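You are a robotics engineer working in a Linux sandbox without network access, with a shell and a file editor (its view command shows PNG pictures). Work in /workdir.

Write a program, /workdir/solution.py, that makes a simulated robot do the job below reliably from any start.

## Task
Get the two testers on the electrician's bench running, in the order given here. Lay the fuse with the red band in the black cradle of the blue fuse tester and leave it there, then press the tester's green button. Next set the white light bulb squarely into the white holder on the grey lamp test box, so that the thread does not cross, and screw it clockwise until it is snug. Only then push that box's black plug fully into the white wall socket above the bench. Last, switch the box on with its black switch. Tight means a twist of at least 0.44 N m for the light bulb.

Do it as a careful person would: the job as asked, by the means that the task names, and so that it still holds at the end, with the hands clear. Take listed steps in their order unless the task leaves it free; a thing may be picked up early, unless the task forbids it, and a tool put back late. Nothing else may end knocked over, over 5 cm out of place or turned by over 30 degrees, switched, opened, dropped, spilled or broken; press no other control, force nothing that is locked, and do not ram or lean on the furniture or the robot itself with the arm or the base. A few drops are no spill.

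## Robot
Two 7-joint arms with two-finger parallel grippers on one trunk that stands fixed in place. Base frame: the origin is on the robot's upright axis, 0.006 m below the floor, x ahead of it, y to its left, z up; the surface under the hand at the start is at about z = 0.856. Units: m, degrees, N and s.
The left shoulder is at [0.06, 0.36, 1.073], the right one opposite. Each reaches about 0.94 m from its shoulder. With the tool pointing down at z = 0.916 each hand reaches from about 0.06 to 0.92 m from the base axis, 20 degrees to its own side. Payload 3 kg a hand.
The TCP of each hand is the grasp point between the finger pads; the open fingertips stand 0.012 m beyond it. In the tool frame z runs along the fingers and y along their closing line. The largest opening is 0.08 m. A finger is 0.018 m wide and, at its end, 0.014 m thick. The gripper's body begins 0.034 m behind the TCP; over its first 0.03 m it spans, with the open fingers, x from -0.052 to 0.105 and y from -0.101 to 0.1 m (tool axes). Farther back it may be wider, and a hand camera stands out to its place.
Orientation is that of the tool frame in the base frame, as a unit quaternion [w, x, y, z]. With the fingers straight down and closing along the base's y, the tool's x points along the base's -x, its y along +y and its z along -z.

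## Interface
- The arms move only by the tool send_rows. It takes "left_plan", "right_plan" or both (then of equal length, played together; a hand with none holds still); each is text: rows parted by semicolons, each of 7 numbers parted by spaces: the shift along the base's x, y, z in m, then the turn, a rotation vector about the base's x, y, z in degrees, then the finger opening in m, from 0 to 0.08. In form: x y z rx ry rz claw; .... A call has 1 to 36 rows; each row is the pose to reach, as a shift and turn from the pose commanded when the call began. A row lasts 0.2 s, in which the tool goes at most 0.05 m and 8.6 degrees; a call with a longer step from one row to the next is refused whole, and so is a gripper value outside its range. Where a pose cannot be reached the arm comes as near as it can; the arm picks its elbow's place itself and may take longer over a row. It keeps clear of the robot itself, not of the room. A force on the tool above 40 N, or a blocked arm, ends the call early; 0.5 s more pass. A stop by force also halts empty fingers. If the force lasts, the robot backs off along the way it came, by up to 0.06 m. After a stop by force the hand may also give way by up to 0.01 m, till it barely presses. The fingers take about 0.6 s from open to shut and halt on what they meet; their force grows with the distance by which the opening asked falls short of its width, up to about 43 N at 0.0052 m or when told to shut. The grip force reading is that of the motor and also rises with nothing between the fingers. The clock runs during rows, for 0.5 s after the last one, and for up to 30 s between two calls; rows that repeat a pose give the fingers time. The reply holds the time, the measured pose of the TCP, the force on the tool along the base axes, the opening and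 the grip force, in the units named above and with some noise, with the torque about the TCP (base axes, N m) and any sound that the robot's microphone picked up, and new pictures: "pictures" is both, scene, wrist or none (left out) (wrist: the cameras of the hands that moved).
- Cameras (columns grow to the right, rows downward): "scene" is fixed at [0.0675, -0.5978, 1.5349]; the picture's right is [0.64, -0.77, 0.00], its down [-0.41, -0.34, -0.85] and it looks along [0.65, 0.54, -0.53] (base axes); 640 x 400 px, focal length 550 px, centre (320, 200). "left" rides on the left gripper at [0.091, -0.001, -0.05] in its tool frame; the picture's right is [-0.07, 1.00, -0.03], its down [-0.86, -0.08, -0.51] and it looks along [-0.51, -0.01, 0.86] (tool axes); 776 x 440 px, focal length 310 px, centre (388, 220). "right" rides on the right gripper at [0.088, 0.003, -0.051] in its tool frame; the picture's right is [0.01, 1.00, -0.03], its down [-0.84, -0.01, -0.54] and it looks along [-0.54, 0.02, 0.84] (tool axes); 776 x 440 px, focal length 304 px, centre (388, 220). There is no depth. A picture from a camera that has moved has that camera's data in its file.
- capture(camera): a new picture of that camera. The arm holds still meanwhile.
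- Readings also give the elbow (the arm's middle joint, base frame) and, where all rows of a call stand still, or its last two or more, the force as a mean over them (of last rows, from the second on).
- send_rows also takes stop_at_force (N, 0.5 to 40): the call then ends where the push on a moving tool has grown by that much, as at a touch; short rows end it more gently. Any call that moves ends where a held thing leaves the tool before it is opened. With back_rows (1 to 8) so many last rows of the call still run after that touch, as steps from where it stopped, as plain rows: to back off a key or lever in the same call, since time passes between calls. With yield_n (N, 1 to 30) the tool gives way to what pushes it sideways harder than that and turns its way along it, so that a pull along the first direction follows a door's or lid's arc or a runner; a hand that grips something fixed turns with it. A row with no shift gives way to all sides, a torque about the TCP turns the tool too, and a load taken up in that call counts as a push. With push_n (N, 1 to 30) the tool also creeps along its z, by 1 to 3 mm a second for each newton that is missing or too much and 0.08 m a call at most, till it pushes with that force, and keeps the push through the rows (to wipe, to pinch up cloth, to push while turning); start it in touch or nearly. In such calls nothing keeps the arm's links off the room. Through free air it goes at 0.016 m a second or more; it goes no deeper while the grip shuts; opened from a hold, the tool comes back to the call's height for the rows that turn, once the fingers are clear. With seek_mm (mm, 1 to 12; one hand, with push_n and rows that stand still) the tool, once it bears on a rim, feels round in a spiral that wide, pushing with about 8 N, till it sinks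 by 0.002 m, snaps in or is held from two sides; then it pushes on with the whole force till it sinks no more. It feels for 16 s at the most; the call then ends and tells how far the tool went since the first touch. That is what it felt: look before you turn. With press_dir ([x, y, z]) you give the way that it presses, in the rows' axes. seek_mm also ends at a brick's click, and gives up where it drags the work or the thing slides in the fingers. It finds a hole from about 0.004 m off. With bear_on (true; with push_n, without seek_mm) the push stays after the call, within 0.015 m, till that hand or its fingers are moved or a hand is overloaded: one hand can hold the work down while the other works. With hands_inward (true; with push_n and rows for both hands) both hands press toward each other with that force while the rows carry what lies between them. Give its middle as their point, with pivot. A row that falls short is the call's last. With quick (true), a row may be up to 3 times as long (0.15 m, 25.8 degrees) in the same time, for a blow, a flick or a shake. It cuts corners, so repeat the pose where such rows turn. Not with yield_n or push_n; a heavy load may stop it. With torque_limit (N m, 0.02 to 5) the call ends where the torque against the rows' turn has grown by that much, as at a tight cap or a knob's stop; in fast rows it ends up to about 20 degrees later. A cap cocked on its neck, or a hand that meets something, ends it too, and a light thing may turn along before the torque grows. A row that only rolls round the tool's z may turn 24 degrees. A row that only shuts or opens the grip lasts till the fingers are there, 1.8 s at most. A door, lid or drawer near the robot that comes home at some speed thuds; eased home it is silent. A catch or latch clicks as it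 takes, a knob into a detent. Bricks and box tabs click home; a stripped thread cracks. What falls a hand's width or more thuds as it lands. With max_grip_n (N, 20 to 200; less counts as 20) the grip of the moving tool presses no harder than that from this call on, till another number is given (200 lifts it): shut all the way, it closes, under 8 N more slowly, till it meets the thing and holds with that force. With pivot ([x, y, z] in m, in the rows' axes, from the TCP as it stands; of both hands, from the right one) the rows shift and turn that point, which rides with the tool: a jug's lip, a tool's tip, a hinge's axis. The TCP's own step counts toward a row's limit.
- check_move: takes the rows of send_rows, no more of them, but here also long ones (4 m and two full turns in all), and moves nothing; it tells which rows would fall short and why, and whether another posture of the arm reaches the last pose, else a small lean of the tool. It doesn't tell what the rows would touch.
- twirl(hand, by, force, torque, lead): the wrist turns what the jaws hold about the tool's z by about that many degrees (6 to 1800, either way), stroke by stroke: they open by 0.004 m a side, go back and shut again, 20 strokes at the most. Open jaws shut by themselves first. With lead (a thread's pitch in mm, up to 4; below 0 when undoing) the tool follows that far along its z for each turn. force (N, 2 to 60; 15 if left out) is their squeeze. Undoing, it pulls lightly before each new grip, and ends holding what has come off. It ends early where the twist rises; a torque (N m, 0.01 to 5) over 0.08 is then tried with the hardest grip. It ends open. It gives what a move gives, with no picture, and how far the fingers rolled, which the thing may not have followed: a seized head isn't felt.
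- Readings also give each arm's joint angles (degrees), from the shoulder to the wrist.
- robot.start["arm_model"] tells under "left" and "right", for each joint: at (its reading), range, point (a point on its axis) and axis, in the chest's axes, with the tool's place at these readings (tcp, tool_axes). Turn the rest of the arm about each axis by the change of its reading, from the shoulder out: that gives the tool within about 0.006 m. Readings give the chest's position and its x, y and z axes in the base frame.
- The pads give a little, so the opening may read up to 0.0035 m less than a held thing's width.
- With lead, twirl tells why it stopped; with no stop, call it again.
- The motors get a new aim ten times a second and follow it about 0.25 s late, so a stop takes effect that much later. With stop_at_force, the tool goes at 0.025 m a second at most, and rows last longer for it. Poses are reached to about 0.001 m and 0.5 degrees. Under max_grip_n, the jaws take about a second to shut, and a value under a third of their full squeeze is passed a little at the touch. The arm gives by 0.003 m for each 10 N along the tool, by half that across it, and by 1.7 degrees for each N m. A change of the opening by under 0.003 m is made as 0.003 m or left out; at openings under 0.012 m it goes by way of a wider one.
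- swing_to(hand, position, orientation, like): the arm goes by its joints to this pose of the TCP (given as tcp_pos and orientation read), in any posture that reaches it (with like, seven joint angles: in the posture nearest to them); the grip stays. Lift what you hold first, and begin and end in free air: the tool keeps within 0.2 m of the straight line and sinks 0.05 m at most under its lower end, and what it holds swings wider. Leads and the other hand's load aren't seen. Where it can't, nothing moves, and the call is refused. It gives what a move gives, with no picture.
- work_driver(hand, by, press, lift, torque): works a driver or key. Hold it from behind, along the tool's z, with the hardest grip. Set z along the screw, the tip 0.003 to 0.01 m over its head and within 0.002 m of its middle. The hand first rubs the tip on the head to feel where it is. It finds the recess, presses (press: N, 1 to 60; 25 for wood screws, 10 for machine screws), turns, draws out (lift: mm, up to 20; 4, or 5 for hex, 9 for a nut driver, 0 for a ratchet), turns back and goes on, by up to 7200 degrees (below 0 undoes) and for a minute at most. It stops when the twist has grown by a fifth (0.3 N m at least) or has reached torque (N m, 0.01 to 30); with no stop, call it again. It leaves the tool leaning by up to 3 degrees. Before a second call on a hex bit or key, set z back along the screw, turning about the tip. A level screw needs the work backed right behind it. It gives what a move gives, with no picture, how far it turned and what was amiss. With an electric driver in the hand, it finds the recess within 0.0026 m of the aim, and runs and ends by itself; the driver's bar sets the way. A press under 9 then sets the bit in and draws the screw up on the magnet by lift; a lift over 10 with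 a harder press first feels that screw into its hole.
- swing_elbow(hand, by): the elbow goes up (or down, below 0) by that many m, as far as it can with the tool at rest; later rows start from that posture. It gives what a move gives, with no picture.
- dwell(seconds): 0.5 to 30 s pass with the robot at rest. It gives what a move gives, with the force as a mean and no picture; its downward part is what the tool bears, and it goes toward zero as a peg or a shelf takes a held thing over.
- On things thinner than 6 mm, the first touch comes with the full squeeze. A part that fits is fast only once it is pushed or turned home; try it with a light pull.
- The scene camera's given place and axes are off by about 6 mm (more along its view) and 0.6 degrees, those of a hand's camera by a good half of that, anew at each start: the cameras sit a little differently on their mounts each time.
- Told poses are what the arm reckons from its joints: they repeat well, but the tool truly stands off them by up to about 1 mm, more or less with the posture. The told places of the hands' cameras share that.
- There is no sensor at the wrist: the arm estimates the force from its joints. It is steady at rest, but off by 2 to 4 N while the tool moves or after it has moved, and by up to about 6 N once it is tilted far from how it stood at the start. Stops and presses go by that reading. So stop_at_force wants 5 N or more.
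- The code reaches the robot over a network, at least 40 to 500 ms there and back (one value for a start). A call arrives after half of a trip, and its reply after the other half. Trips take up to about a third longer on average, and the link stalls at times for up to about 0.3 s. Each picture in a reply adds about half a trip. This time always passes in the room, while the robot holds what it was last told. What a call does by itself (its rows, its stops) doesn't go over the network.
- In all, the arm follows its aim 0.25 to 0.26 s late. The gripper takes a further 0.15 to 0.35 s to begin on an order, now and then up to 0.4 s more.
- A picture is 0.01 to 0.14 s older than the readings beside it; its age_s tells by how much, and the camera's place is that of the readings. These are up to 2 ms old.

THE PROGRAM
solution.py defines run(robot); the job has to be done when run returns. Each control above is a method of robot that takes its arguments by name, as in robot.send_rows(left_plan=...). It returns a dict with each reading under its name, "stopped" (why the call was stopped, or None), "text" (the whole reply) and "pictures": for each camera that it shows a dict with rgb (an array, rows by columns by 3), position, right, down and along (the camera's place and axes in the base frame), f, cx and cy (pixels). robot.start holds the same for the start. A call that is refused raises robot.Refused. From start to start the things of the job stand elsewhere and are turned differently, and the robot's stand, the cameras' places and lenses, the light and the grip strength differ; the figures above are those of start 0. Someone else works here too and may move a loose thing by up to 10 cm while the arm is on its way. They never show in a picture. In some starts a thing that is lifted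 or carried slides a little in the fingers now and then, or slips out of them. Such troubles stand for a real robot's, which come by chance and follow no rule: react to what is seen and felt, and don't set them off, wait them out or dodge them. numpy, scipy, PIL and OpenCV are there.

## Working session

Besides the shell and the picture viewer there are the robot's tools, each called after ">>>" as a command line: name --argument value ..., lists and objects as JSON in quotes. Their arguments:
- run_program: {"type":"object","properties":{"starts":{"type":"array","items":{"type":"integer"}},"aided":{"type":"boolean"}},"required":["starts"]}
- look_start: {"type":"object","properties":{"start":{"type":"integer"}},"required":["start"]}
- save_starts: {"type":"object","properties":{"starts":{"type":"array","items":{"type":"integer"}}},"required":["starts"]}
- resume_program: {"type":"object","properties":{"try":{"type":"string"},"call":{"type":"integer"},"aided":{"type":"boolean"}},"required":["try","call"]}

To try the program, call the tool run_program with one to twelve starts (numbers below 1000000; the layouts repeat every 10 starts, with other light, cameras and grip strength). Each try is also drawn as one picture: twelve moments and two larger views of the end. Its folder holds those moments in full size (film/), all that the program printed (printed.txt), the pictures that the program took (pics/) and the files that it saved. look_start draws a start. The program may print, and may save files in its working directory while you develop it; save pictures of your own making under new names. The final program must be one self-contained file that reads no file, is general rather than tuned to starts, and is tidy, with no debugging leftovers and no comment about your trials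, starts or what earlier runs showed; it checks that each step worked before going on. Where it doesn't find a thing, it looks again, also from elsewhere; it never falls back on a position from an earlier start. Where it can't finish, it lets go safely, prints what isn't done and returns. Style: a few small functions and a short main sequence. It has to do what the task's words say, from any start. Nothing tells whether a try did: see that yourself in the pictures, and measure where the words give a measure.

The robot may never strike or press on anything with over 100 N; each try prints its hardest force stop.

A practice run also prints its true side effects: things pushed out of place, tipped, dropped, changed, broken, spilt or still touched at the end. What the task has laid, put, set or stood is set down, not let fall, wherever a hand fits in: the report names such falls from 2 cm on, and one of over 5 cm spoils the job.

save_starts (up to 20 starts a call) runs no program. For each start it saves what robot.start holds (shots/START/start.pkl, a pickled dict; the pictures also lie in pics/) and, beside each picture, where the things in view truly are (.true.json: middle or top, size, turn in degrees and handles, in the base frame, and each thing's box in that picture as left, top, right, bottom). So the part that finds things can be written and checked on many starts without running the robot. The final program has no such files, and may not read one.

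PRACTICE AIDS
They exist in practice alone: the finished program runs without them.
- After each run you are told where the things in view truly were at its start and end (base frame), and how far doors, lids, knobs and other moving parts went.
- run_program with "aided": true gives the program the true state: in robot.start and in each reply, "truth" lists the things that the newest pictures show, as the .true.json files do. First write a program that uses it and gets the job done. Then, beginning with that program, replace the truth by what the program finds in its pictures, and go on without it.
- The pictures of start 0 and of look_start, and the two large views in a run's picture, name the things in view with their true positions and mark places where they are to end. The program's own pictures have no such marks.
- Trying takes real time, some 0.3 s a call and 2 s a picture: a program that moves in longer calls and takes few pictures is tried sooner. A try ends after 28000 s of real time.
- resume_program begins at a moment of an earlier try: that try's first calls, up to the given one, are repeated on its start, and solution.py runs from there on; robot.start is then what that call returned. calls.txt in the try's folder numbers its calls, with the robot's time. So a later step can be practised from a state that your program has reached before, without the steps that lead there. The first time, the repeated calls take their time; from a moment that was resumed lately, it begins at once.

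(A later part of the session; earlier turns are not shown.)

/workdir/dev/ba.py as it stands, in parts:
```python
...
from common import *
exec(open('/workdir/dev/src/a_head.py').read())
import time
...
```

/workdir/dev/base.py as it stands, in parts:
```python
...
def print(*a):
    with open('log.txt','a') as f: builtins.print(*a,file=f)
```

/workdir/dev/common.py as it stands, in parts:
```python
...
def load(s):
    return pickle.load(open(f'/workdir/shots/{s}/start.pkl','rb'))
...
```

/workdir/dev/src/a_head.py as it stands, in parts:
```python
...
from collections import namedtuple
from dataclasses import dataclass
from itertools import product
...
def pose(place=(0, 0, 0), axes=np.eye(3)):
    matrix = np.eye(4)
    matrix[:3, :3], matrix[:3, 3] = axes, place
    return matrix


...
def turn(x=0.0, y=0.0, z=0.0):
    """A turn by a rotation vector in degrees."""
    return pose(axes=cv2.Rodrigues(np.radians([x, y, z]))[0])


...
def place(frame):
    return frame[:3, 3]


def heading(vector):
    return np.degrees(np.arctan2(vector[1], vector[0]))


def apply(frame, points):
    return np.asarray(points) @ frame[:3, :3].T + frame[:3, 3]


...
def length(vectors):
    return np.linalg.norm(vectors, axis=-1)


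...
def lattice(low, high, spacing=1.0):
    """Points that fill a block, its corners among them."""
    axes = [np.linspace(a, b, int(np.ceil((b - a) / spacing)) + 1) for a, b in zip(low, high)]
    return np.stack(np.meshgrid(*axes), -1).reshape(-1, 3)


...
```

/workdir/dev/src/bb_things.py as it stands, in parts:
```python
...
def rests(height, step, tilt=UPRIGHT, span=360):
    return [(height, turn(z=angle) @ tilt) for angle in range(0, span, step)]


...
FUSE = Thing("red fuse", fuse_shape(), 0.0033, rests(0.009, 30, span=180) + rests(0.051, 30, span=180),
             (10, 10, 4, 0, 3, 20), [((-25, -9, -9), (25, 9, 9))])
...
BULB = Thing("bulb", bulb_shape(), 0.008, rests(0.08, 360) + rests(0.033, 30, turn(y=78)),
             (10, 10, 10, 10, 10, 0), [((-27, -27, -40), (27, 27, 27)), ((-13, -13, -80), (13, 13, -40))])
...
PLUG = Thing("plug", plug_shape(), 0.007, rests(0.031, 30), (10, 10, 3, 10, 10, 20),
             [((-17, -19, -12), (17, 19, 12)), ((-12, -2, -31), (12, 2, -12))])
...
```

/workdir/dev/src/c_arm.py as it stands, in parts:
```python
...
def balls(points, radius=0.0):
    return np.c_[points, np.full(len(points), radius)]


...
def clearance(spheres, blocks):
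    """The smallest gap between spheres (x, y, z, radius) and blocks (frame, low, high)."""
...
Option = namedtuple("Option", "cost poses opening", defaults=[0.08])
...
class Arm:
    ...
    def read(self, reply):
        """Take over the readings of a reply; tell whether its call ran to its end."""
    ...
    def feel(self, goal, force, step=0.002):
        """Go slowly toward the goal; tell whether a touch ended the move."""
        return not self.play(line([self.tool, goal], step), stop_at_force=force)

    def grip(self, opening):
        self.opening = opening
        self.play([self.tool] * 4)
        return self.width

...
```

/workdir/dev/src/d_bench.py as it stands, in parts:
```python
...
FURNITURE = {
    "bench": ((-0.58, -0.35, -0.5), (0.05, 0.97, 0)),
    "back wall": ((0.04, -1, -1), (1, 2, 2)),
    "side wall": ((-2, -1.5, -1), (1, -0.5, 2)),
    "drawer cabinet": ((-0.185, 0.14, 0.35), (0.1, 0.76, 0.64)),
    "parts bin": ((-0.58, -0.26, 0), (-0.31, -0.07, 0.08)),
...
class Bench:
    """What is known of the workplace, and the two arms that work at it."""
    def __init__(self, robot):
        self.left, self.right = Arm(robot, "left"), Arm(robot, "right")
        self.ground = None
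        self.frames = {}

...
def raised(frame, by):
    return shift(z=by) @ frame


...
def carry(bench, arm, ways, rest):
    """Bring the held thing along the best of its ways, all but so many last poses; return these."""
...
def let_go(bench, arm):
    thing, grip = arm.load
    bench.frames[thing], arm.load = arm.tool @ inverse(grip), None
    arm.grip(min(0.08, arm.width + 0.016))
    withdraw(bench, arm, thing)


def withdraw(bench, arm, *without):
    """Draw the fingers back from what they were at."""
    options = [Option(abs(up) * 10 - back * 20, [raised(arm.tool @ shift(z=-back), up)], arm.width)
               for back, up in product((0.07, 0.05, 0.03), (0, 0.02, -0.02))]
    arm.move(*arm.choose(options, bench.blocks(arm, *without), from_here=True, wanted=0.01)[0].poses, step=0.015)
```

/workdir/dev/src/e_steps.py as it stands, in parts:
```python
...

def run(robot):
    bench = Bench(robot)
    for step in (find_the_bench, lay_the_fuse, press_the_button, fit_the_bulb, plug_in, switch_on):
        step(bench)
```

```bash
cd /workdir && cat >> dev/src/d_bench.py <<'E'
def ways_down(bench, arm, thing, frame):
    """Ways to stand a thing on a free place of the bench."""
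    blocks, ways = [block for block in bench.blocks(arm, thing) if block[1:] != FURNITURE["bench"]], []
    height = thing.rests[0][0]
    for spot in apply(bench.ground, lattice((-0.27, -0.2, height), (-0.12, 0.8, height), 0.03)):
        gap = clearance(balls([spot - (0, 0, height - 0.01)]), blocks)
        for more in (0, -45, 45) if gap > 0.04 else ():
            end = pose(spot) @ turn(z=heading(frame[:, 1 if thing is BULB else 0]) - 90 * (thing is BULB) + more)
            cost = 10 * length(spot - place(frame)) + abs(more) / 45 + 0.1 / gap
            ways.append(Option(cost, [raised(frame, 0.03), raised(end, max(0.03, frame[2, 3] - spot[2])), raised(end, 0.01)]))
    return sorted(ways, key=lambda way: way.cost)[:12]


def put_down(bench, arm):
    end, = carry(bench, arm, lambda frame: ways_down(bench, arm, arm.load[0], frame), 1)
    arm.feel(raised(end @ arm.load[1], -0.015), 6)
    let_go(bench, arm)


def recover(bench):
    """After a mishap, set down what a hand holds and draw the hands back."""
    for arm in (bench.left, bench.right):
        if arm.load and arm.width > 0.012:
            put_down(bench, arm)
        arm.load = None
        if clearance(balls([place(arm.tool)]), bench.blocks(arm)) < 0.03:
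            arm.grip(min(0.08, arm.width + 0.016))
            withdraw(bench, arm, FUSE, BULB, PLUG)


E
python3 - <<'E'
s=open('dev/src/e_steps.py').read()
a=s.index('def run(robot)')
s=s[:a]+'''def persist(step, bench, attempts=5):
    """Try a step till it works; return what went wrong last if it never does."""
    for _ in range(attempts):
        try:
            return step(bench)
        except bench.mishaps as error:
            trouble = error
        with suppress(*bench.mishaps):
            recover(bench)
    return trouble


def run(robot):
    bench = Bench(robot)
    steps = [find_the_bench, lay_the_fuse, press_the_button, fit_the_bulb, plug_in, switch_on]
    for number, step in enumerate(steps):
        trouble = persist(step, bench)
        if trouble:
            print(f"Not done, as {trouble}:", ", ".join(left.__name__.replace("_", " ") for left in steps[number:]))
            return
'''
open('dev/src/e_steps.py','w').write(s)
s=open('dev/src/d_bench.py').read()
s=s.replace("        self.ground = None\n","        self.mishaps = Failed, robot.Refused\n        self.ground = None\n")
open('dev/src/d_bench.py','w').write(s)
s=open('dev/src/a_head.py').read()
s=s.replace("from dataclasses","from contextlib import suppress\nfrom dataclasses")
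open('dev/src/a_head.py','w').write(s)
E
dev/mk
```

```text
(no output)
```

>>> run_program --starts '[5]' --aided true

```text
start 5: the program ran to its end; ended at 424 s after 232 calls; force stops 0; side effects: none; picture: runs/017_start5/film.png
truly, at the start (base frame, m): red fuse middle [0.367, 0.266, 0.851], turned 153.0 degrees; fuse cradle top [0.466, 0.235, 0.884], turned -95.0 degrees; fuse test button middle [0.547, 0.183, 0.888], slid to -0.0 (shut 0.0, open 0.004); lamp test box middle [0.649, -0.277, 0.89], turned -48.0 degrees; lamp test box plug middle [0.598, -0.545, 0.864], turned 48.0 degrees; lamp test box socket middle [0.835, -0.441, 1.012], turned -94.0 degrees; lamp test switch middle [0.621, -0.369, 0.871], turned to -0.0 degrees (shut 0.0, open 50.0); ties drawer middle [0.773, -0.036, 1.429], slid to 0.0252 (shut 0.0, open 0.128); spares drawer middle [0.798, -0.038, 1.299], slid to -0.0 (shut 0.0, open 0.128); ferrules drawer middle [0.78, 0.064, 1.429], slid to 0.0252 (shut 0.0, open 0.128); saddles drawer middle [0.759, -0.235, 1.299], slid to 0.0252 (shut 0.0, open 0.128); pins drawer middle [0.798, -0.038, 1.364], slid to 0.0 (shut 0.0, open 0.128); caps drawer middle [0.805, 0.062, 1.299], slid to -0.0 (shut 0.0, open 0.128); blanks drawer middle [0.805, 0.062, 1.364], slid to 0.0 (shut 0.0, open 0.128); bushes drawer middle [0.798, -0.038, 1.234], slid to 0.0 (shut 0.0, open 0.128); couplers drawer middle [0.805, 0.062, 1.234], slid to -0.0 (shut 0.0, open 0.128)
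truly, at the end (base frame, m): red fuse middle [0.465, 0.234, 0.892], turned 89.0 degrees; fuse cradle top [0.467, 0.234, 0.884], turned -95.0 degrees; fuse test button middle [0.548, 0.182, 0.888], slid to -0.0 (shut 0.0, open 0.004); lamp test box middle [0.646, -0.277, 0.89], turned -49.0 degrees; lamp test box plug middle [0.821, -0.44, 1.012], turned -93.0 degrees; lamp test box socket middle [0.835, -0.441, 1.012], turned -94.0 degrees; lamp test switch middle [0.617, -0.369, 0.883], turned to 50.0 degrees (shut 0.0, open 50.0); double socket plate middle [0.348, -0.306, 0.856], turned -93.0 degrees; cable connector middle [0.363, -0.542, 0.852], turned -4.0 degrees; double socket plate middle [0.349, -0.305, 0.847], turned -96.0 degrees; double socket plate middle [0.446, -0.323, 0.856], turned -93.0 degrees; cable connector middle [0.403, -0.548, 0.852], turned -63.0 degrees; light bulb middle [0.619, -0.247, 0.968], turned 39.0 degrees; connectors bin middle [0.4, -0.591, 0.877], turned -94.0 degrees; double socket plate middle [0.445, -0.321, 0.847], turned -96.0 degrees; voltage pen middle [0.481, 0.453, 0.851], turned -84.0 degrees
truly, parts that move: fuse test button slides from 0 (shut) to 4 (open) mm: -0 at the start, -0 to 2.9 on the way, -0 at the end; lamp test switch turns from 0 (shut) to 50 (open) degrees: -0 at the start, -0 to 50 on the way, 50 at the end; ties drawer slides from 0 (shut) to 128 (open) mm: 25.2 at the start, 25.2 to 25.2 on the way, 25.2 at the end; spares drawer slides from 0 (shut) to 128 (open) mm: -0 at the start, -0 to -0 on the way, -0 at the end; ferrules drawer slides from 0 (shut) to 128 (open) mm: 25.2 at the start, 25.2 to 25.2 on the way, 25.2 at the end; saddles drawer slides from 0 (shut) to 128 (open) mm: 25.2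 at the start, 25.2 to 25.2 on the way, 25.2 at the end; pins drawer slides from 0 (shut) to 128 (open) mm: 0 at the start, 0 to 0 on the way, 0 at the end; caps drawer slides from 0 (shut) to 128 (open) mm: -0 at the start, -0 to -0 on the way, -0 at the end
```

```bash
cd /workdir; dev/lg 017 | tail -n +17
```

```text
# slide [ 1. -0.3 0.1] [ 0. -1.7 -0. ] w 0.0155
# chose of 4 cost 0.3 head -94 lean 2 xz 0.0 -> head -94 lean 2 xz 0.0 gap 15 open 0.026
#10 [54] held red fuse sup 0.45 ev 10 err [-0.1 4.6 2.2] yaw 87 tilt 1.8 (true 87 2)
# slide [ 1.8 -0.6 -0.9] [-0. 1.8 -0. ] w 0.0155
#11 [55] confirm fuse tester sup 0.49 ev 52 err [-0.3 2.4 0.3] yaw -5 tilt 0.0 (true -95 None)
!57 l t 102.1 [0.4658, 0.236, 0.9048] F [0.9, -1.2, 0.5] M [0.3, 0.2, 0.09] w 0.0155 {'stop_at_force': 6} stopped in row 13 (left hand): the force on the tool changed by as much as was asked
#12 [67] fit red fuse sup 0.69 ev 104 err [ 0.3 -0.9 -0.2] yaw 89 tilt 1.0 (true 89 0)
## press_the_button call 67 cpu 27
# chose of 5 cost 0.0 head -65 lean 0 xz -0.0 -> head -65 lean 0 xz -0.0 gap 16 open 0.000
!72 l t 127.6 [0.5469, 0.184, 0.9019] F [-0.7, 0.4, 3.2] M [0.08, -0.04, 0.03] w 0.0 {'stop_at_force': 6} click stopped in row 23 (left hand): the force on the tool changed by as much as was
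!73 l t 129.8 [0.5471, 0.1838, 0.9017] F [-1.4, 0.0, 3.2] M [0.07, 0.01, -0.01] w 0.0 {'stop_at_force': 25} stopped in row 7 (left hand): the force on the tool changed by as much as was aske
## fit_the_bulb call 81 cpu 27
#13 [89] fit lamp test box sup 0.86 ev 250 err [-0.6 0.2 0.5] yaw -48 tilt 0.0 (true -48 0)
#14 [100] fit bulb sup 0.71 ev 137 err [0.5 0.8 0.8] yaw -5 tilt 1.0 (true -5 0)
# chose of 1170 cost 1.8 head -3 lean 30 xz -0.5 -> head -65 lean 30 xz -0.5 gap 30 open 0.080
#15 [104] confirm bulb sup 0.65 ev 61 err [ 0.9 0.6 -0.2] yaw -5 tilt 0.6 (true -5 0)
#16 [108] held bulb sup 0.61 ev 32 err [-2.5 -0.4 3.3] yaw -5 tilt 2.1 (true -6 0)
# slide [ 2.2 -0.3 -4.6] [ 0. -2. 0.] w 0.0569
# chose of 15 cost 1.0 head -5 lean 28 xz -0.5 -> head -65 lean 28 xz -0.5 gap 23 open 0.067
#17 [110] held bulb sup 0.43 ev 13 err [-1.6 0. 2.1] yaw -4 tilt 0.9 (true -5 2)
# slide [-1.2 -0.1 1.8] [-0. 1. -0.] w 0.0569
#18 [111] confirm lamp test box sup 0.65 ev 78 err [ 0. -0.1 -0.4] yaw -48 tilt 0.0 (true -48 0)
!113 r t 196.8 [0.6267, -0.2468, 0.9981] F [0.4, -2.3, 1.2] M [0.04, 0.01, 0.24] w 0.0569 {'stop_at_force': 6} stopped in row 14 (right hand): the force on the tool changed by as much as was
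!134 r t 255.0 [0.626, -0.2487, 0.9987] F [-0.8, -2.4, 1.4] M [0.07, 0.32, -0.33] w 0.0569 {'torque_limit': 0.65} stopped in row 6 (right hand): the torque grew by the amount asked; the comm
#19 [144] fit lamp test box sup 0.62 ev 148 err [-0.4 -0.2 0.4] yaw -48 tilt 0.0 (true -48 0)
## plug_in call 144 cpu 37
#20 [150] fit wall socket sup 0.75 ev 135 err [-0.5 -0.2 1.2] yaw -5 tilt 0.0 (true -94 90)
#21 [163] fit plug sup 0.84 ev 165 err [-0.3 0.3 0.6] yaw 48 tilt 2.9 (true 48 3)
# chose of 264 cost 3.2 head 175 lean 12 xz 0.2 -> head 3 lean 96 xz 0.6 gap 4 open 0.068
#22 [168] confirm plug sup 0.84 ev 59 err [-0.4 0.2 0.1] yaw 49 tilt 2.9 (true 48 3)
#23 [172] held plug sup 0.74 ev 39 err [ 0.6 -0.5 0.2] yaw 48 tilt 2.4 (true 48 3)
# slide [-0.5 0.1 0.5] [-0. -0.3 0. ] w 0.0536
# chose of 4 cost 0.0 head 3 lean 97 xz 0.6 -> head 3 lean 97 xz 0.6 gap 4 open 0.064
#24 [174] held plug sup 0.76 ev 40 err [ 0.4 -0.9 -0.4] yaw -95 tilt 89.8 (true -93 91)
# slide [ 0.5 -0.3 -0.3] [ 0. -0.5 -0. ] w 0.0536
#25 [175] confirm wall socket sup 0.71 ev 64 err [-0.9 -0.3 0.5] yaw -3 tilt 0.0 (true -94 90)
!177 r t 333.2 [0.8077, -0.4395, 1.0127] F [-6.3, -4.7, 3.3] M [-0.32, 0.35, 0.14] w 0.0536 {'stop_at_force': 36} snap stopped in row 22 (right hand): the force on the tool changed by as muc
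#26 [196] fit plug sup 0.89 ev 121 err [ 0.5 -0.1 0.5] yaw -93 tilt 89.4 (true -93 90)
## switch_on call 196 cpu 47
#27 [206] fit lamp test box sup 0.63 ev 157 err [-0.1 -0.1 0.3] yaw -48 tilt 0.0 (true -48 0)
# chose of 60 cost 0.0 head 42 lean 40 xz 0.6 -> head -138 lean 0 xz 0.0 gap 9 open 0.030
!219 r t 404.9 [0.6098, -0.376, 0.8842] F [-0.1, -2.5, -1.0] M [0.07, 0.12, -0.05] w 0.0299 click 
cpu 49 pictures 54
```

```bash
cd /workdir && wc -l dev/src/* && cat dev/src/a_head.py dev/src/b_vision.py
```

```text
  104 dev/src/a_head.py
  160 dev/src/b_vision.py
   85 dev/src/bb_things.py
  251 dev/src/c_arm.py
  194 dev/src/d_bench.py
  177 dev/src/e_steps.py
  971 total
"""Test a fuse, then fit a bulb into the lamp test box, plug the box in and switch it on.

Poses are 4 x 4 matrices in the base frame. Things are found by fitting their outlines
to the hand cameras' pictures; moves are chosen against a simple model of the room.
"""
from collections import namedtuple
from contextlib import suppress
from dataclasses import dataclass
from itertools import product

import cv2
import numpy as np
from scipy import ndimage
from scipy.spatial import ConvexHull
from scipy.spatial.transform import Rotation


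class Failed(Exception):
    """An attempt at a step did not work."""


# ---------------------------------------------------------------- geometry

def pose(place=(0, 0, 0), axes=np.eye(3)):
    matrix = np.eye(4)
    matrix[:3, :3], matrix[:3, 3] = axes, place
    return matrix


def shift(x=0.0, y=0.0, z=0.0):
    return pose((x, y, z))


def turn(x=0.0, y=0.0, z=0.0):
    """A turn by a rotation vector in degrees."""
    return pose(axes=cv2.Rodrigues(np.radians([x, y, z]))[0])


def lean(heading, pitch=0.0, roll=0.0):
    """The tool pointing down, its fingers raised by pitch toward the heading."""
    return turn(z=heading) @ turn(y=180 - pitch) @ turn(z=roll)


def place(frame):
    return frame[:3, 3]


def heading(vector):
    return np.degrees(np.arctan2(vector[1], vector[0]))


def apply(frame, points):
    return np.asarray(points) @ frame[:3, :3].T + frame[:3, 3]


def inverse(frame):
    return pose(-frame[:3, :3].T @ frame[:3, 3], frame[:3, :3].T)


def length(vectors):
    return np.linalg.norm(vectors, axis=-1)


def angle(one, other):
    return np.degrees(np.arctan2(length(np.cross(one, other)), np.dot(one, other)))


def difference(start, end):
    """The shift and the rotation vector (degrees) that lead from start to end."""
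    spin = Rotation.from_matrix(end[:3, :3] @ start[:3, :3].T).as_rotvec(degrees=True)
    return place(end) - place(start), spin


def line(poses, step=0.03, angle=8.0):
    """Closely spaced poses along straight lines through the given ones, the first left out."""
    path = []
    for start, end in zip(poses, poses[1:]):
        move, spin = difference(start, end)
        count = int(max(length(move) / step, length(spin) / angle)) + 1
        path += [pose(place(start) + part * move, (turn(*part * spin) @ start)[:3, :3])
                 for part in np.arange(1, count + 1) / count]
    return path


def lattice(low, high, spacing=1.0):
    """Points that fill a block, its corners among them."""
    axes = [np.linspace(a, b, int(np.ceil((b - a) / spacing)) + 1) for a, b in zip(low, high)]
    return np.stack(np.meshgrid(*axes), -1).reshape(-1, 3)


def lathe(profile, sides=24):
    """Points on a body of revolution about z, from (radius, height) pairs."""
    angles = (np.arange(sides) + 0.5) * 2 * np.pi / sides
    return np.array([(r * np.cos(a), r * np.sin(a), z) for r, z in profile for a in angles])


def rounded(low, high, radius):
    """Points on the corners of a block with rounded edges."""
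    middle, half = np.add(low, high) / 2, np.subtract(high, low) / 2
    octant = lattice((0, 0, 0), (1, 1, 1), 2)[1:]
    corner = half - radius + radius * octant / length(octant)[:, None]
    return np.vstack([middle + signs * corner for signs in product((-1, 1), repeat=3)])


# ---------------------------------------------------------------- vision

LIGHT, RED, BLUE = np.eye(3)
FINGER_TIP = lattice((-0.009, 0, -0.012), (0.009, 0.014, 0.012))
FINGER_ROOT = lattice((-0.01, 0.008, -0.04), (0.01, 0.026, -0.02))


def fingers(opening, shape):
    one = shape + (0, opening / 2, 0)
    return [one, one * (1, -1, 1)]


class View:
    """A picture as three tints: brightness, red against green, and blue against yellow."""

    def __init__(self, picture, camera):
        self.camera, self.focal = camera, picture["f"]
        self.centre = np.array([picture["cx"], picture["cy"]]) - 0.5
        red, green, blue = np.moveaxis(picture["rgb"] / np.median(picture["rgb"][::4, ::4], axis=(0, 1)), 2, 0)
        light = (red + green + blue) / 3
        colours = np.dstack([red - green, blue - (red + green) / 2]) / (light[..., None] + 0.15)
        self.tints = np.float32(np.dstack([cv2.GaussianBlur(light, (0, 0), 0.6), cv2.GaussianBlur(colours, (0, 0), 1)]))

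    def project(self, points):
        local = apply(inverse(self.camera), points)
        return self.centre + self.focal * local[..., :2] / np.maximum(local[..., 2:], 0.01)

    def sample(self, pixels):
        """The tints at an n x m array of pixels; NaN where nothing is seen."""
        return cv2.remap(self.tints, np.float32(pixels), None, cv2.INTER_LINEAR, borderValue=(np.nan,) * 3)

    def hide(self, points):
        cv2.fillConvexPoly(self.tints, cv2.convexHull(np.int32(self.project(points))), (np.nan,) * 3)


def part(points, tint, spacing=0.002, bare=lambda normal: True):
    """Samples along the edges of a convex part that stands out from its surround by the tint.

    A sample holds its place, the edge's direction, the normals of the faces on either side
    (zero for a face that isn't bare), the tint and a weight.
    """
    hull, samples = ConvexHull(points), []
    normals = np.array([normal * bare(normal) for normal in hull.equations[:, :3]])
    for face, corner in product(np.flatnonzero(normals.any(1)), range(3)):
        inner, start, end = points[np.roll(hull.simplices[face], -corner)]
        normal, beyond = normals[face], normals[hull.neighbors[face, corner]]
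        if normal @ beyond < 0.9999:
            along = (end - start) * np.sign(np.cross(end - start, normal) @ (start - inner))
            count = int(length(along) / spacing) + 1
            samples += [np.r_[start + (end - start) * (n + 0.5) / count, along, normal, beyond, tint,
                              length(along) / spacing / count] for n in range(count)]
    return np.array(samples)


class Match(namedtuple("Match", "evidence support frame")):
    """A fitted frame, with the sum and the share of its outline that lies on edges; true if convincing."""

    def __bool__(self):
        return bool(self.support > 0.45 and self.evidence > 12)


def best_of(matches):
    return max(matches, key=lambda match: match.evidence)


class Shape:
    """A thing's looks: its parts, and the convex body that may hide some of them."""

    def __init__(self, body, main, *parts):
        self.planes = ConvexHull(body).equations + (0, 0, 0, 0.0005)
        self.main, self.samples = main, np.vstack([main, *parts])

    def outline(self, eye, samples):
        """Those samples that show on an outline from a place, and the directions out of it."""
        sight = eye - samples[:, :3]
        front, beyond = (np.einsum("ij,ij->i", samples[:, n:n + 3], sight) > 0 for n in (6, 9))
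        samples = samples[front & ~beyond]
        start, end = (points @ self.planes[:, :3].T + self.planes[:, 3] for points in (samples[:, :3], eye))
        crossing = start / (start - end + 1e-12)
        samples = samples[np.where(start > end, crossing, 0).max(1) >= np.where(start > end, 1, crossing).min(1)]
        outward = np.cross(samples[:, :3] - eye, samples[:, 3:6])
        return samples, outward / length(outward)[:, None]

    def edges(self, frame, view, reach):
        """Look for edges up to reach pixels beside the outline.

        Gives for each sample: how its outline moves with the six freedoms of the frame,
        the edge's offset, the edge's strength (0 to 1) and the sample's weight.
        """
        camera = inverse(frame) @ view.camera
        samples, outward = self.outline(place(camera), self.samples)
        points, rays = samples[:, :3], samples[:, :3] - place(camera)
        outward /= length(outward @ camera[:3, :2])[:, None]
        motion = outward * (view.focal / (rays @ camera[:3, 2]))[:, None]
        steps = np.arange(-reach - 1.5, reach + 1.6, 0.5)
        pixels = view.project(apply(frame, points))[:, None] + steps[:, None] * (outward @ camera[:3, :2])[:, None]
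        profiles = np.sum(view.sample(pixels) * samples[:, None, 12:15], 2)
        seen = np.isfinite(profiles[:, np.abs(steps) <= 2]).all(1)
        drops = profiles[seen, :-4] - profiles[seen, 4:]
        before, drop, after, steps = drops[:, :-2], drops[:, 1:-1], drops[:, 2:], steps[3:-3]
        peaks = np.where((drop > before) & (drop >= after), np.maximum(drop, 0), 0)
        offsets = steps + np.where(peaks > 0, (after - before) / (8 * drop - 4 * before - 4 * after + 1e-6), 0)
        best = np.arange(len(drop)), np.argmax(np.tanh(peaks / 2) / (1 + (steps / reach) ** 2), 1)
        return np.c_[motion, np.cross(points, motion)][seen], offsets[best], np.minimum(peaks[best], 1), samples[seen, 15]

    def fit(self, frame, views, slack, widest=8, axes=np.eye(3)):
        """Move the frame till the outline lies on edges; slack (mm, degrees) is its freedom along the axes."""
        modes, moved = np.kron(np.eye(2), axes) * np.r_[np.divide(slack[:3], 1000), np.radians(slack[3:])], np.zeros(6)
        for reach in np.geomspace(max(widest, 8), 2, 7).round():
            motion, offsets, strengths, weights = map(
                np.concatenate, zip(*(self.edges(frame, view, reach) for view in views)))
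            motion, step = motion @ modes, np.zeros(6)
            for scale in (reach, reach / 2, reach / 3):
                trust = weights * strengths / (1 + ((offsets - motion @ step) / scale) ** 2) ** 2 / 2
                step = np.linalg.solve((motion.T * trust) @ motion + np.eye(6), (motion.T * trust) @ offsets - moved)
            moved, step = moved + step, modes @ step
            frame = frame @ shift(*step[:3]) @ turn(*np.degrees(step[3:]))
        agreement = weights @ (strengths / (1 + offsets ** 4))
        return Match(agreement - 0.35 * weights.sum(), agreement / (weights.sum() + 10), frame)


@dataclass(eq=False)
class Thing:
    name: str
    shape: Shape
    grain: float  # the step of a search for it
    rests: list  # the heights and turns in which it may lie
    slack: tuple  # how far it may be off such a rest, in mm and degrees
    bulk: list  # the corners of blocks that enclose it, in mm

    def contrast(self, frame, view, offsets):
        """How well the main part stands out from its surround, with the frame shifted by each offset."""
        samples, outward = self.shape.outline(place(inverse(frame) @ view.camera), self.shape.main)
        if len(samples) == 0:
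            return np.zeros(len(offsets))
        spread = np.searchsorted(np.cumsum(samples[:, 15]), np.linspace(0, 0.95, 20) * samples[:, 15].sum())
        inside, outside = (view.sample(view.project(offsets[:, None] + apply(frame, probes[spread])))
                           for probes in (samples[:, :3] + way * self.grain * outward for way in (-1, 1)))
        steps = np.tanh((inside - outside) @ samples[0, 12:15] / 2)
        return np.where(np.isfinite(steps), steps, 0.3).mean(1)

    def guesses(self, views, ground, low, high):
        """The likeliest frames within a rectangle on the ground frame."""
        offsets = lattice((-0.06, -0.06, 0), (0.06, 0.06, 0), self.grain)
        for height, turned in self.rests:
            frames = [ground @ pose(middle) @ turned for middle in lattice((*low, height), (*high, height), 0.115)]
            scores = np.array([sum(self.contrast(frame, view, offsets) for view in views) for frame in frames])
            for tile in np.argsort(-scores.max(1))[:2 + len(frames) // 20]:
                yield pose(offsets[scores[tile].argmax()]) @ frames[tile]

    def fit(self, views, guesses):
        """The best match that one of the guessed frames leads to."""
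        matches = []
        for frame in guesses:
            scale = max(view.focal / length(place(frame - view.camera)) for view in views)
            matches.append(self.shape.fit(frame, views, self.slack, 1.5 * self.grain * scale))
        matches.sort(key=lambda match: -match.evidence)
        return best_of(self.shape.fit(match.frame, views, self.slack) for match in matches[:4])
```

```bash
cd /workdir && cat dev/src/bb_things.py dev/src/c_arm.py
```

```text
# ---------------------------------------------------------------- the things (sizes in mm)

MM = 0.001
UPRIGHT = np.eye(4)


def rod(radius, start, end, frame=UPRIGHT, sides=24):
    return MM * apply(frame, lathe([(radius, start), (radius, end)], sides))


def slab(low, high):
    return lattice(MM * np.array(low), MM * np.array(high))


def pads_shape():
    profile = ((-8, -5.4), (10.2, -5.4), (10.2, 9), (0, 12), (-8, 11.5))
    pads = fingers(0.08, MM * np.array([(x, y, z) for y in (0, 8.4) for x, z in profile]))
    return Shape(pads[0], *(part(pad, -8 * LIGHT) for pad in pads))


def fuse_shape():
    band, white, whole = (rod(9.05, -end, end, turn(y=90), 8) for end in (3.3, 14.8, 23.5))
    return Shape(whole, part(band, 4 * RED + 2 * BLUE, 0.001, lambda normal: abs(normal[0]) < 0.5),
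                 part(white, 8 * LIGHT, 0.003, lambda normal: abs(normal[0]) < 0.5), part(whole, 25 * BLUE, 0.004))


def tester_shape():
    case = MM * rounded((-124, -19, -50), (33, 111, -9), 8)
    brass = (slab((-101.5, y, -5.5), (-68.5, y + 17.7, -5.3)) for y in (17.15, 57.15))
    return Shape(case, part(case, 4 * BLUE, 0.005), part(rod(9, -6, -1, shift(-1.5)), -5 * RED - 2 * BLUE),
                 part(slab((-15, 24, -8), (15, 94.4, -7.8)), 4 * LIGHT),
                 *(part(contact, 3 * LIGHT - 3 * BLUE) for contact in brass))


def bulb_shape():
    glass = MM * lathe([(14, -55.5), (29, -20.4), (30.2, -0.4), (23, 17.2), (11, 25)])
    return Shape(glass, part(glass, 6 * LIGHT + 12 * BLUE), part(rod(12.5, -80, -55.5), -10 * LIGHT))


def box_shape():
    case = MM * rounded((-60, -70, -95), (140, 70, -25), 6.5)
    return Shape(case, part(case, 30 * BLUE, 0.006), part(rod(20, -25, 0), 10 * LIGHT),
                 part(rod(15.1, -0.2, 0), -6 * LIGHT), part(slab((79.4, -71, -75), (100.6, -70, -45)), -10 * LIGHT))


def plug_shape():
    body = MM * rounded((-18, -20, -12), (18, 20, 12), 6.4)
    return Shape(body, part(body, -8 * LIGHT), part(rod(5.25, 20, 34.3, shift(z=1.8) @ turn(x=90)), -8 * LIGHT))


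def socket_shape():
    case = MM * rounded((0, -41.7, -41.7), (41.5, 41.7, 41.7), 2)
    holes = (rod(2.65, 0, 0.3, shift(y=y, z=-0.3) @ turn(y=90)) for y in (-9.5, 9.5))
    return Shape(case, part(case, 8 * LIGHT, 0.004), *(part(hole, -5 * LIGHT, 0.0006) for hole in holes))


def lever_shape():
    lever = MM * rounded((-6.5, -28, -5), (6.5, -4, 5), 2)
    return Shape(lever, part(lever, -10 * LIGHT, 0.001))


def rests(height, step, tilt=UPRIGHT, span=360):
    return [(height, turn(z=angle) @ tilt) for angle in range(0, span, step)]


PADS, LEVER = pads_shape(), lever_shape()
SOCKET = Thing("wall socket", socket_shape(), 0.015, [(0.17, turn(z=angle)) for angle in (-10, 0, 10)],
               (30, 30, 15, 0, 0, 10), [((0, -42, -42), (42, 42, 42))])
FUSE = Thing("red fuse", fuse_shape(), 0.0033, rests(0.009, 30, span=180) + rests(0.051, 30, span=180),
             (10, 10, 4, 0, 3, 20), [((-25, -9, -9), (25, 9, 9))])
TESTER = Thing("fuse tester", tester_shape(), 0.015, rests(0.05, 20), (10, 10, 3, 0, 0, 20),
               [((-125, -20, -50), (35, 112, -9)), ((-108, 11, -9), (-62, 81, 1)), ((-10, -10, -9), (10, 10, 0))])
BULB = Thing("bulb", bulb_shape(), 0.008, rests(0.08, 360) + rests(0.033, 30, turn(y=78)),
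             (10, 10, 10, 10, 10, 0), [((-27, -27, -40), (27, 27, 27)), ((-13, -13, -80), (13, 13, -40))])
BOX = Thing("lamp test box", box_shape(), 0.015, rests(0.095, 15), (10, 10, 3, 0, 0, 20),
            [((-60, -70, -95), (140, 70, -25)), ((-19, -19, -25), (19, 19, 0))])
PLUG = Thing("plug", plug_shape(), 0.007, rests(0.031, 30), (10, 10, 3, 10, 10, 20),
             [((-17, -19, -12), (17, 19, 12)), ((-12, -2, -31), (12, 2, -12))])

CRADLE = shift(-0.085, 0.046, 0.001) @ turn(z=90)  # the fuse's place, from the tester's button
HOLDER = shift(z=0.06)  # the bulb's place before it is turned, from the holder's mouth
SWITCH = shift(0.09, -0.07, -0.06)  # the lever's pivot, from the holder's mouth
PLUGGED = shift(-0.012) @ turn(y=-90) @ turn(z=-90)  # the plug's place with its cord down, from the socket


# ---------------------------------------------------------------- clearance

def balls(points, radius=0.0):
    return np.c_[points, np.full(len(points), radius)]


CAMERA = np.array([0.09, 0, -0.05])
HAND = np.vstack([
    balls(lattice((-0.01, -0.092, -0.1), (0.01, 0.092, -0.044), 0.024), 0.009),
    balls(lattice((-0.052, -0.016, -0.085), (-0.032, 0.016, -0.044))),
    balls([(0.093, 0, -0.068), (0.06, 0, -0.085)], 0.021),
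    balls([(-0.04, -0.04, -0.127), (-0.055, -0.055, -0.127)], 0.028),
    balls([(0, 0, z) for z in np.linspace(-0.265, -0.125, 6)], 0.048)])


def hand_balls(path, opening):
    shape = np.vstack([HAND, balls(np.vstack(fingers(opening, FINGER_ROOT)))])
    return np.vstack([np.c_[apply(tool, shape[:, :3]), shape[:, 3]] for tool in path])


def clearance(spheres, blocks):
    """The smallest gap between spheres (x, y, z, radius) and blocks (frame, low, high)."""
    gaps = [1.0]
    for frame, low, high in blocks:
        local = apply(inverse(frame), spheres[:, :3])
        out = np.maximum(low - local, local - high)
        gaps.append(np.min(length(np.maximum(out, 0)) + np.minimum(out.max(1), 0) - spheres[:, 3]))
    return min(gaps)


def hand_clearance(path, opening, blocks):
    """The gap that the hand keeps along a path; the fingertips may come closer."""
    tips = np.vstack(fingers(opening, FINGER_TIP))
    tips = balls(np.vstack([apply(tool, tips) for tool in path]))
    return min(clearance(hand_balls(path, opening), blocks), 4 * clearance(tips, blocks))


# ---------------------------------------------------------------- arms

Option = namedtuple("Option", "cost poses opening", defaults=[0.08])
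EASY_POSTURE = np.radians([0, 20, 0, 100, 0, 55, 0])
POSTURE_SPREAD = np.radians([50, 20, 60, 20, 150, 40, 170])


class Chain:
    """An arm's kinematics; joint angles are in radians."""

    def __init__(self, model, chest):
        self.zero = np.radians(model["at"])
        self.low, self.high = np.radians(model["range"]).T
        self.points = apply(chest, model["point"])
        self.axes = np.array(model["axis"]) @ chest[:3, :3].T
        self.axes /= length(self.axes)[:, None]
        self.tool = chest @ pose(model["tcp"], np.transpose(model["tool_axes"]))

    def forward(self, joints):
        """The tool's pose, a point on each joint's axis, and the axes."""
        frame, points, axes = np.eye(4), [], []
        for point, axis, angle in zip(self.points, self.axes, joints - self.zero):
            points.append(apply(frame, point))
            axes.append(frame[:3, :3] @ axis)
            spin = cv2.Rodrigues(axis * angle)[0]
            frame = frame @ pose(point - spin @ point, spin)
        return frame @ self.tool, np.array(points), np.array(axes)

    def solve(self, goal, joints, rounds=30):
        """A posture near the given one that reaches the goal, or None."""
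        for _ in range(rounds):
            tool, points, axes = self.forward(joints)
            move, spin = difference(tool, goal)
            error = np.r_[move, np.radians(spin)]
            if length(error) < 5e-4:
                return joints
            jacobian = np.c_[np.cross(axes, place(tool) - points), axes].T
            change = jacobian.T @ np.linalg.solve(jacobian @ jacobian.T + 1e-4 * np.eye(6), error)
            joints = joints + change / max(1, np.abs(change).max() / 0.4)
            joints = np.clip(joints, self.low + 0.06, self.high - 0.06)
        return None

    def follow(self, path, joints):
        """The postures that the arm passes along a path, or None if it can't follow it."""
        postures = [joints]
        for goal in path:
            joints = self.solve(goal, joints, rounds=8)
            if joints is None or np.abs(joints - postures[-1]).max() > 0.5:
                return None
            postures.append(joints)
        return np.array(postures)

    def limbs(self, joints):
        """Spheres round the elbow, the forearm and the wrist."""
        _, points, axes = self.forward(joints)
        elbow, wrist = points[3], points[5]
        forearm = np.linspace(elbow, wrist, 6)
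        return np.vstack([balls(forearm, 0.075), balls(wrist + np.outer((-0.07, 0.07), axes[5]), 0.055)])

    def strain(self, postures):
        """A cost that grows near joint limits, near full stretch and with joint travel."""
        slack = np.minimum(postures - self.low, self.high - postures).min(0)
        slack[3] = min(slack[3], postures[:, 3].min() - 0.6)
        awkward = np.abs(postures - EASY_POSTURE)[:, [0, 2, 4]].mean()
        travel = np.abs(np.diff(postures, axis=0)).sum()
        return 3 * np.maximum(0.3 - slack, 0).sum() + 0.5 * awkward + 0.03 * travel


class Arm:
    """One arm with its gripper and its camera."""

    def __init__(self, robot, side):
        self.robot, self.side = robot, side
        chest = pose(robot.start["chest position"], np.transpose(robot.start["chest axes"]))
        self.chain = Chain(robot.start["arm_model"][side], chest)
        self.random = np.random.default_rng(0)
        self.mount_error = np.eye(4)
        self.opening = 0.08
        self.sounds = ""
        self.load = None
        self.read(robot.start)

    def read(self, reply):
        """Take over the readings of a reply; tell whether its call ran to its end."""
        w, x, y, z = reply[self.side + "_orientation"]
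        self.tool = pose(reply[self.side + "_tcp_pos"], Rotation.from_quat([x, y, z, w]).as_matrix())
        self.joints = np.radians(reply[self.side + "_joint angles"])
        self.width = reply[self.side + "_gripper_width"]
        self.force = np.array(reply[self.side + "_contact_force"])
        self.moment = np.array(reply[self.side + "_moment"])
        self.sounds += str(reply.get("heard", ""))
        return not reply["stopped"]

    def play(self, path, **limits):
        for first in range(0, len(path), 36):
            rows = [np.r_[(*difference(self.tool, goal), self.opening)] for goal in path[first:first + 36]]
            plan = "; ".join(" ".join(f"{value:.5f}" for value in row) for row in rows)
            if not self.read(self.robot.send_rows(**{self.side + "_plan": plan}, **limits)):
                return False
        return True

    def move(self, *poses, step=0.03, angle=7.0):
        """Go through the poses in straight lines."""
        if not self.play(line([self.tool, *poses], step, angle)):
            raise Failed(f"the {self.side} hand was stopped on its way")

    def feel(self, goal, force, step=0.002):
        """Go slowly toward the goal; tell whether a touch ended the move."""
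        return not self.play(line([self.tool, goal], step), stop_at_force=force)

    def grip(self, opening):
        self.opening = opening
        self.play([self.tool] * 4)
        return self.width

    def picture(self):
        picture = self.robot.capture(camera=self.side)["pictures"][self.side]
        told = pose(picture["position"], np.transpose([picture[axis] for axis in ("right", "down", "along")]))
        return View(picture, self.tool @ self.mount_error @ inverse(self.tool) @ told)

    def look(self):
        """A picture with the fingers blanked out."""
        view = self.picture()
        for finger in fingers(self.width - 0.001, 1.1 * np.vstack([FINGER_TIP, FINGER_ROOT])):
            view.hide(apply(self.tool, finger))
        return view

    def calibrate(self):
        """Correct the camera's place by where it sees the open finger pads."""
        views = [self.picture()]
        match = best_of(PADS.fit(self.tool @ pose(offset), views, (8, 8, 8, 0.5, 0, 0.5), 20)
                        for offset in lattice((-0.004,) * 3, (0.004,) * 3))
        if not match:
            raise Failed(f"the {self.side} camera does not see the fingers")
        self.mount_error = inverse(match.frame) @ self.tool @ self.mount_error

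    def body(self, postures):
        """Spheres round the hand and the arm in these postures."""
        path = [self.chain.forward(joints)[0] for joints in postures]
        return np.vstack([hand_balls(path, self.width), balls([place(tool) for tool in path], 0.015),
                          *map(self.chain.limbs, postures)])

    def postures(self, goal):
        """Various postures that reach the goal."""
        seeds = EASY_POSTURE + POSTURE_SPREAD * self.random.uniform(-1, 1, (12, 7))
        found = (self.chain.solve(goal, seed) for seed in [self.joints, EASY_POSTURE, *seeds])
        return [joints for joints in found if joints is not None]

    def choose(self, options, blocks, from_here=False, wanted=0.02):
        """The best option that is in reach and keeps clear, with the posture to begin it in."""
        def penalty(option, path):
            gap = hand_clearance(path, option.opening, blocks) / wanted
            return option.cost + 3 * max(0, 1 - gap) ** 2 if gap > 0.15 else np.inf

        best, best_cost, tried = None, np.inf, 0
        for least, option in sorted(((penalty(o, o.poses), o) for o in options), key=lambda entry: entry[0]):
            if least + 0.4 >= best_cost or tried > 25:
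                break
            path = line([self.tool if from_here else option.poses[0], *option.poses])
            cost = penalty(option, path)
            if cost >= best_cost:
                continue
            tried += best is not None
            for start in [self.joints] if from_here else self.postures(path[0]):
                postures = self.chain.follow(path, start)
                if postures is None:
                    continue
                total = cost + self.chain.strain(postures) + 0.04 * np.abs(start - self.joints).sum()
                if total < best_cost and clearance(np.vstack([*map(self.chain.limbs, postures)]), blocks) > 0.005:
                    best, best_cost = (option, start), total
        if best is None:
            raise Failed(f"the {self.side} hand finds no clear way")
        return best

    def route(self, goal, blocks):
        """Postures between which the joints can swing freely, from here to the goal posture."""
        needed = min(0.025, *(clearance(self.body([joints]), blocks) - 0.004 for joints in (self.joints, goal)))

        def free(start, end):
            return clearance(self.body(joint_line([start, end], 0.06)), blocks) >= needed

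        trees = [[self.joints]], [[goal]]
        for _ in range(150):
            if free(trees[0][-1][-1], trees[1][-1][-1]):
                return joint_line(trees[0][-1] + trees[1][-1][::-1], 0.9)
            for tree in trees:
                branch = tree[self.random.integers(len(tree))]
                tool = self.chain.forward(branch[-1])[0]
                aside = self.random.uniform((0.3, -0.5, 1.0), (0.5, 0.4, 1.3)) - place(tool)
                joints = self.chain.solve(shift(*aside * self.random.random(3)) @ tool, branch[-1])
                if joints is not None and free(branch[-1], joints):
                    tree.append(branch + [joints])
        raise Failed(f"the {self.side} arm finds no clear way")

    def begin(self, options, blocks, on_the_way=(), wanted=0.02):
        """Choose one of the options and swing to its first pose, clear of further blocks on the way."""
        option, posture = self.choose(options, blocks, wanted=wanted)
        for joints in self.route(posture, on_the_way or blocks):
            tool = self.chain.forward(joints)[0]
            x, y, z, w = Rotation.from_matrix(tool[:3, :3]).as_quat().tolist()
            if not self.read(self.robot.swing_to(hand=self.side, position=place(tool).tolist(),
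                                                 orientation=[w, x, y, z], like=np.degrees(joints).tolist())):
                raise Failed(f"the {self.side} arm was stopped on its way")
        if option.opening != self.opening:
            self.grip(option.opening)
        return option


def joint_line(stops, step):
    """Postures at most a step apart through the given ones, the first left out."""
    return [joints for start, end in zip(stops, stops[1:])
            for joints in np.linspace(start, end, int(np.abs(end - start).max() / step) + 2)[1:]]
```

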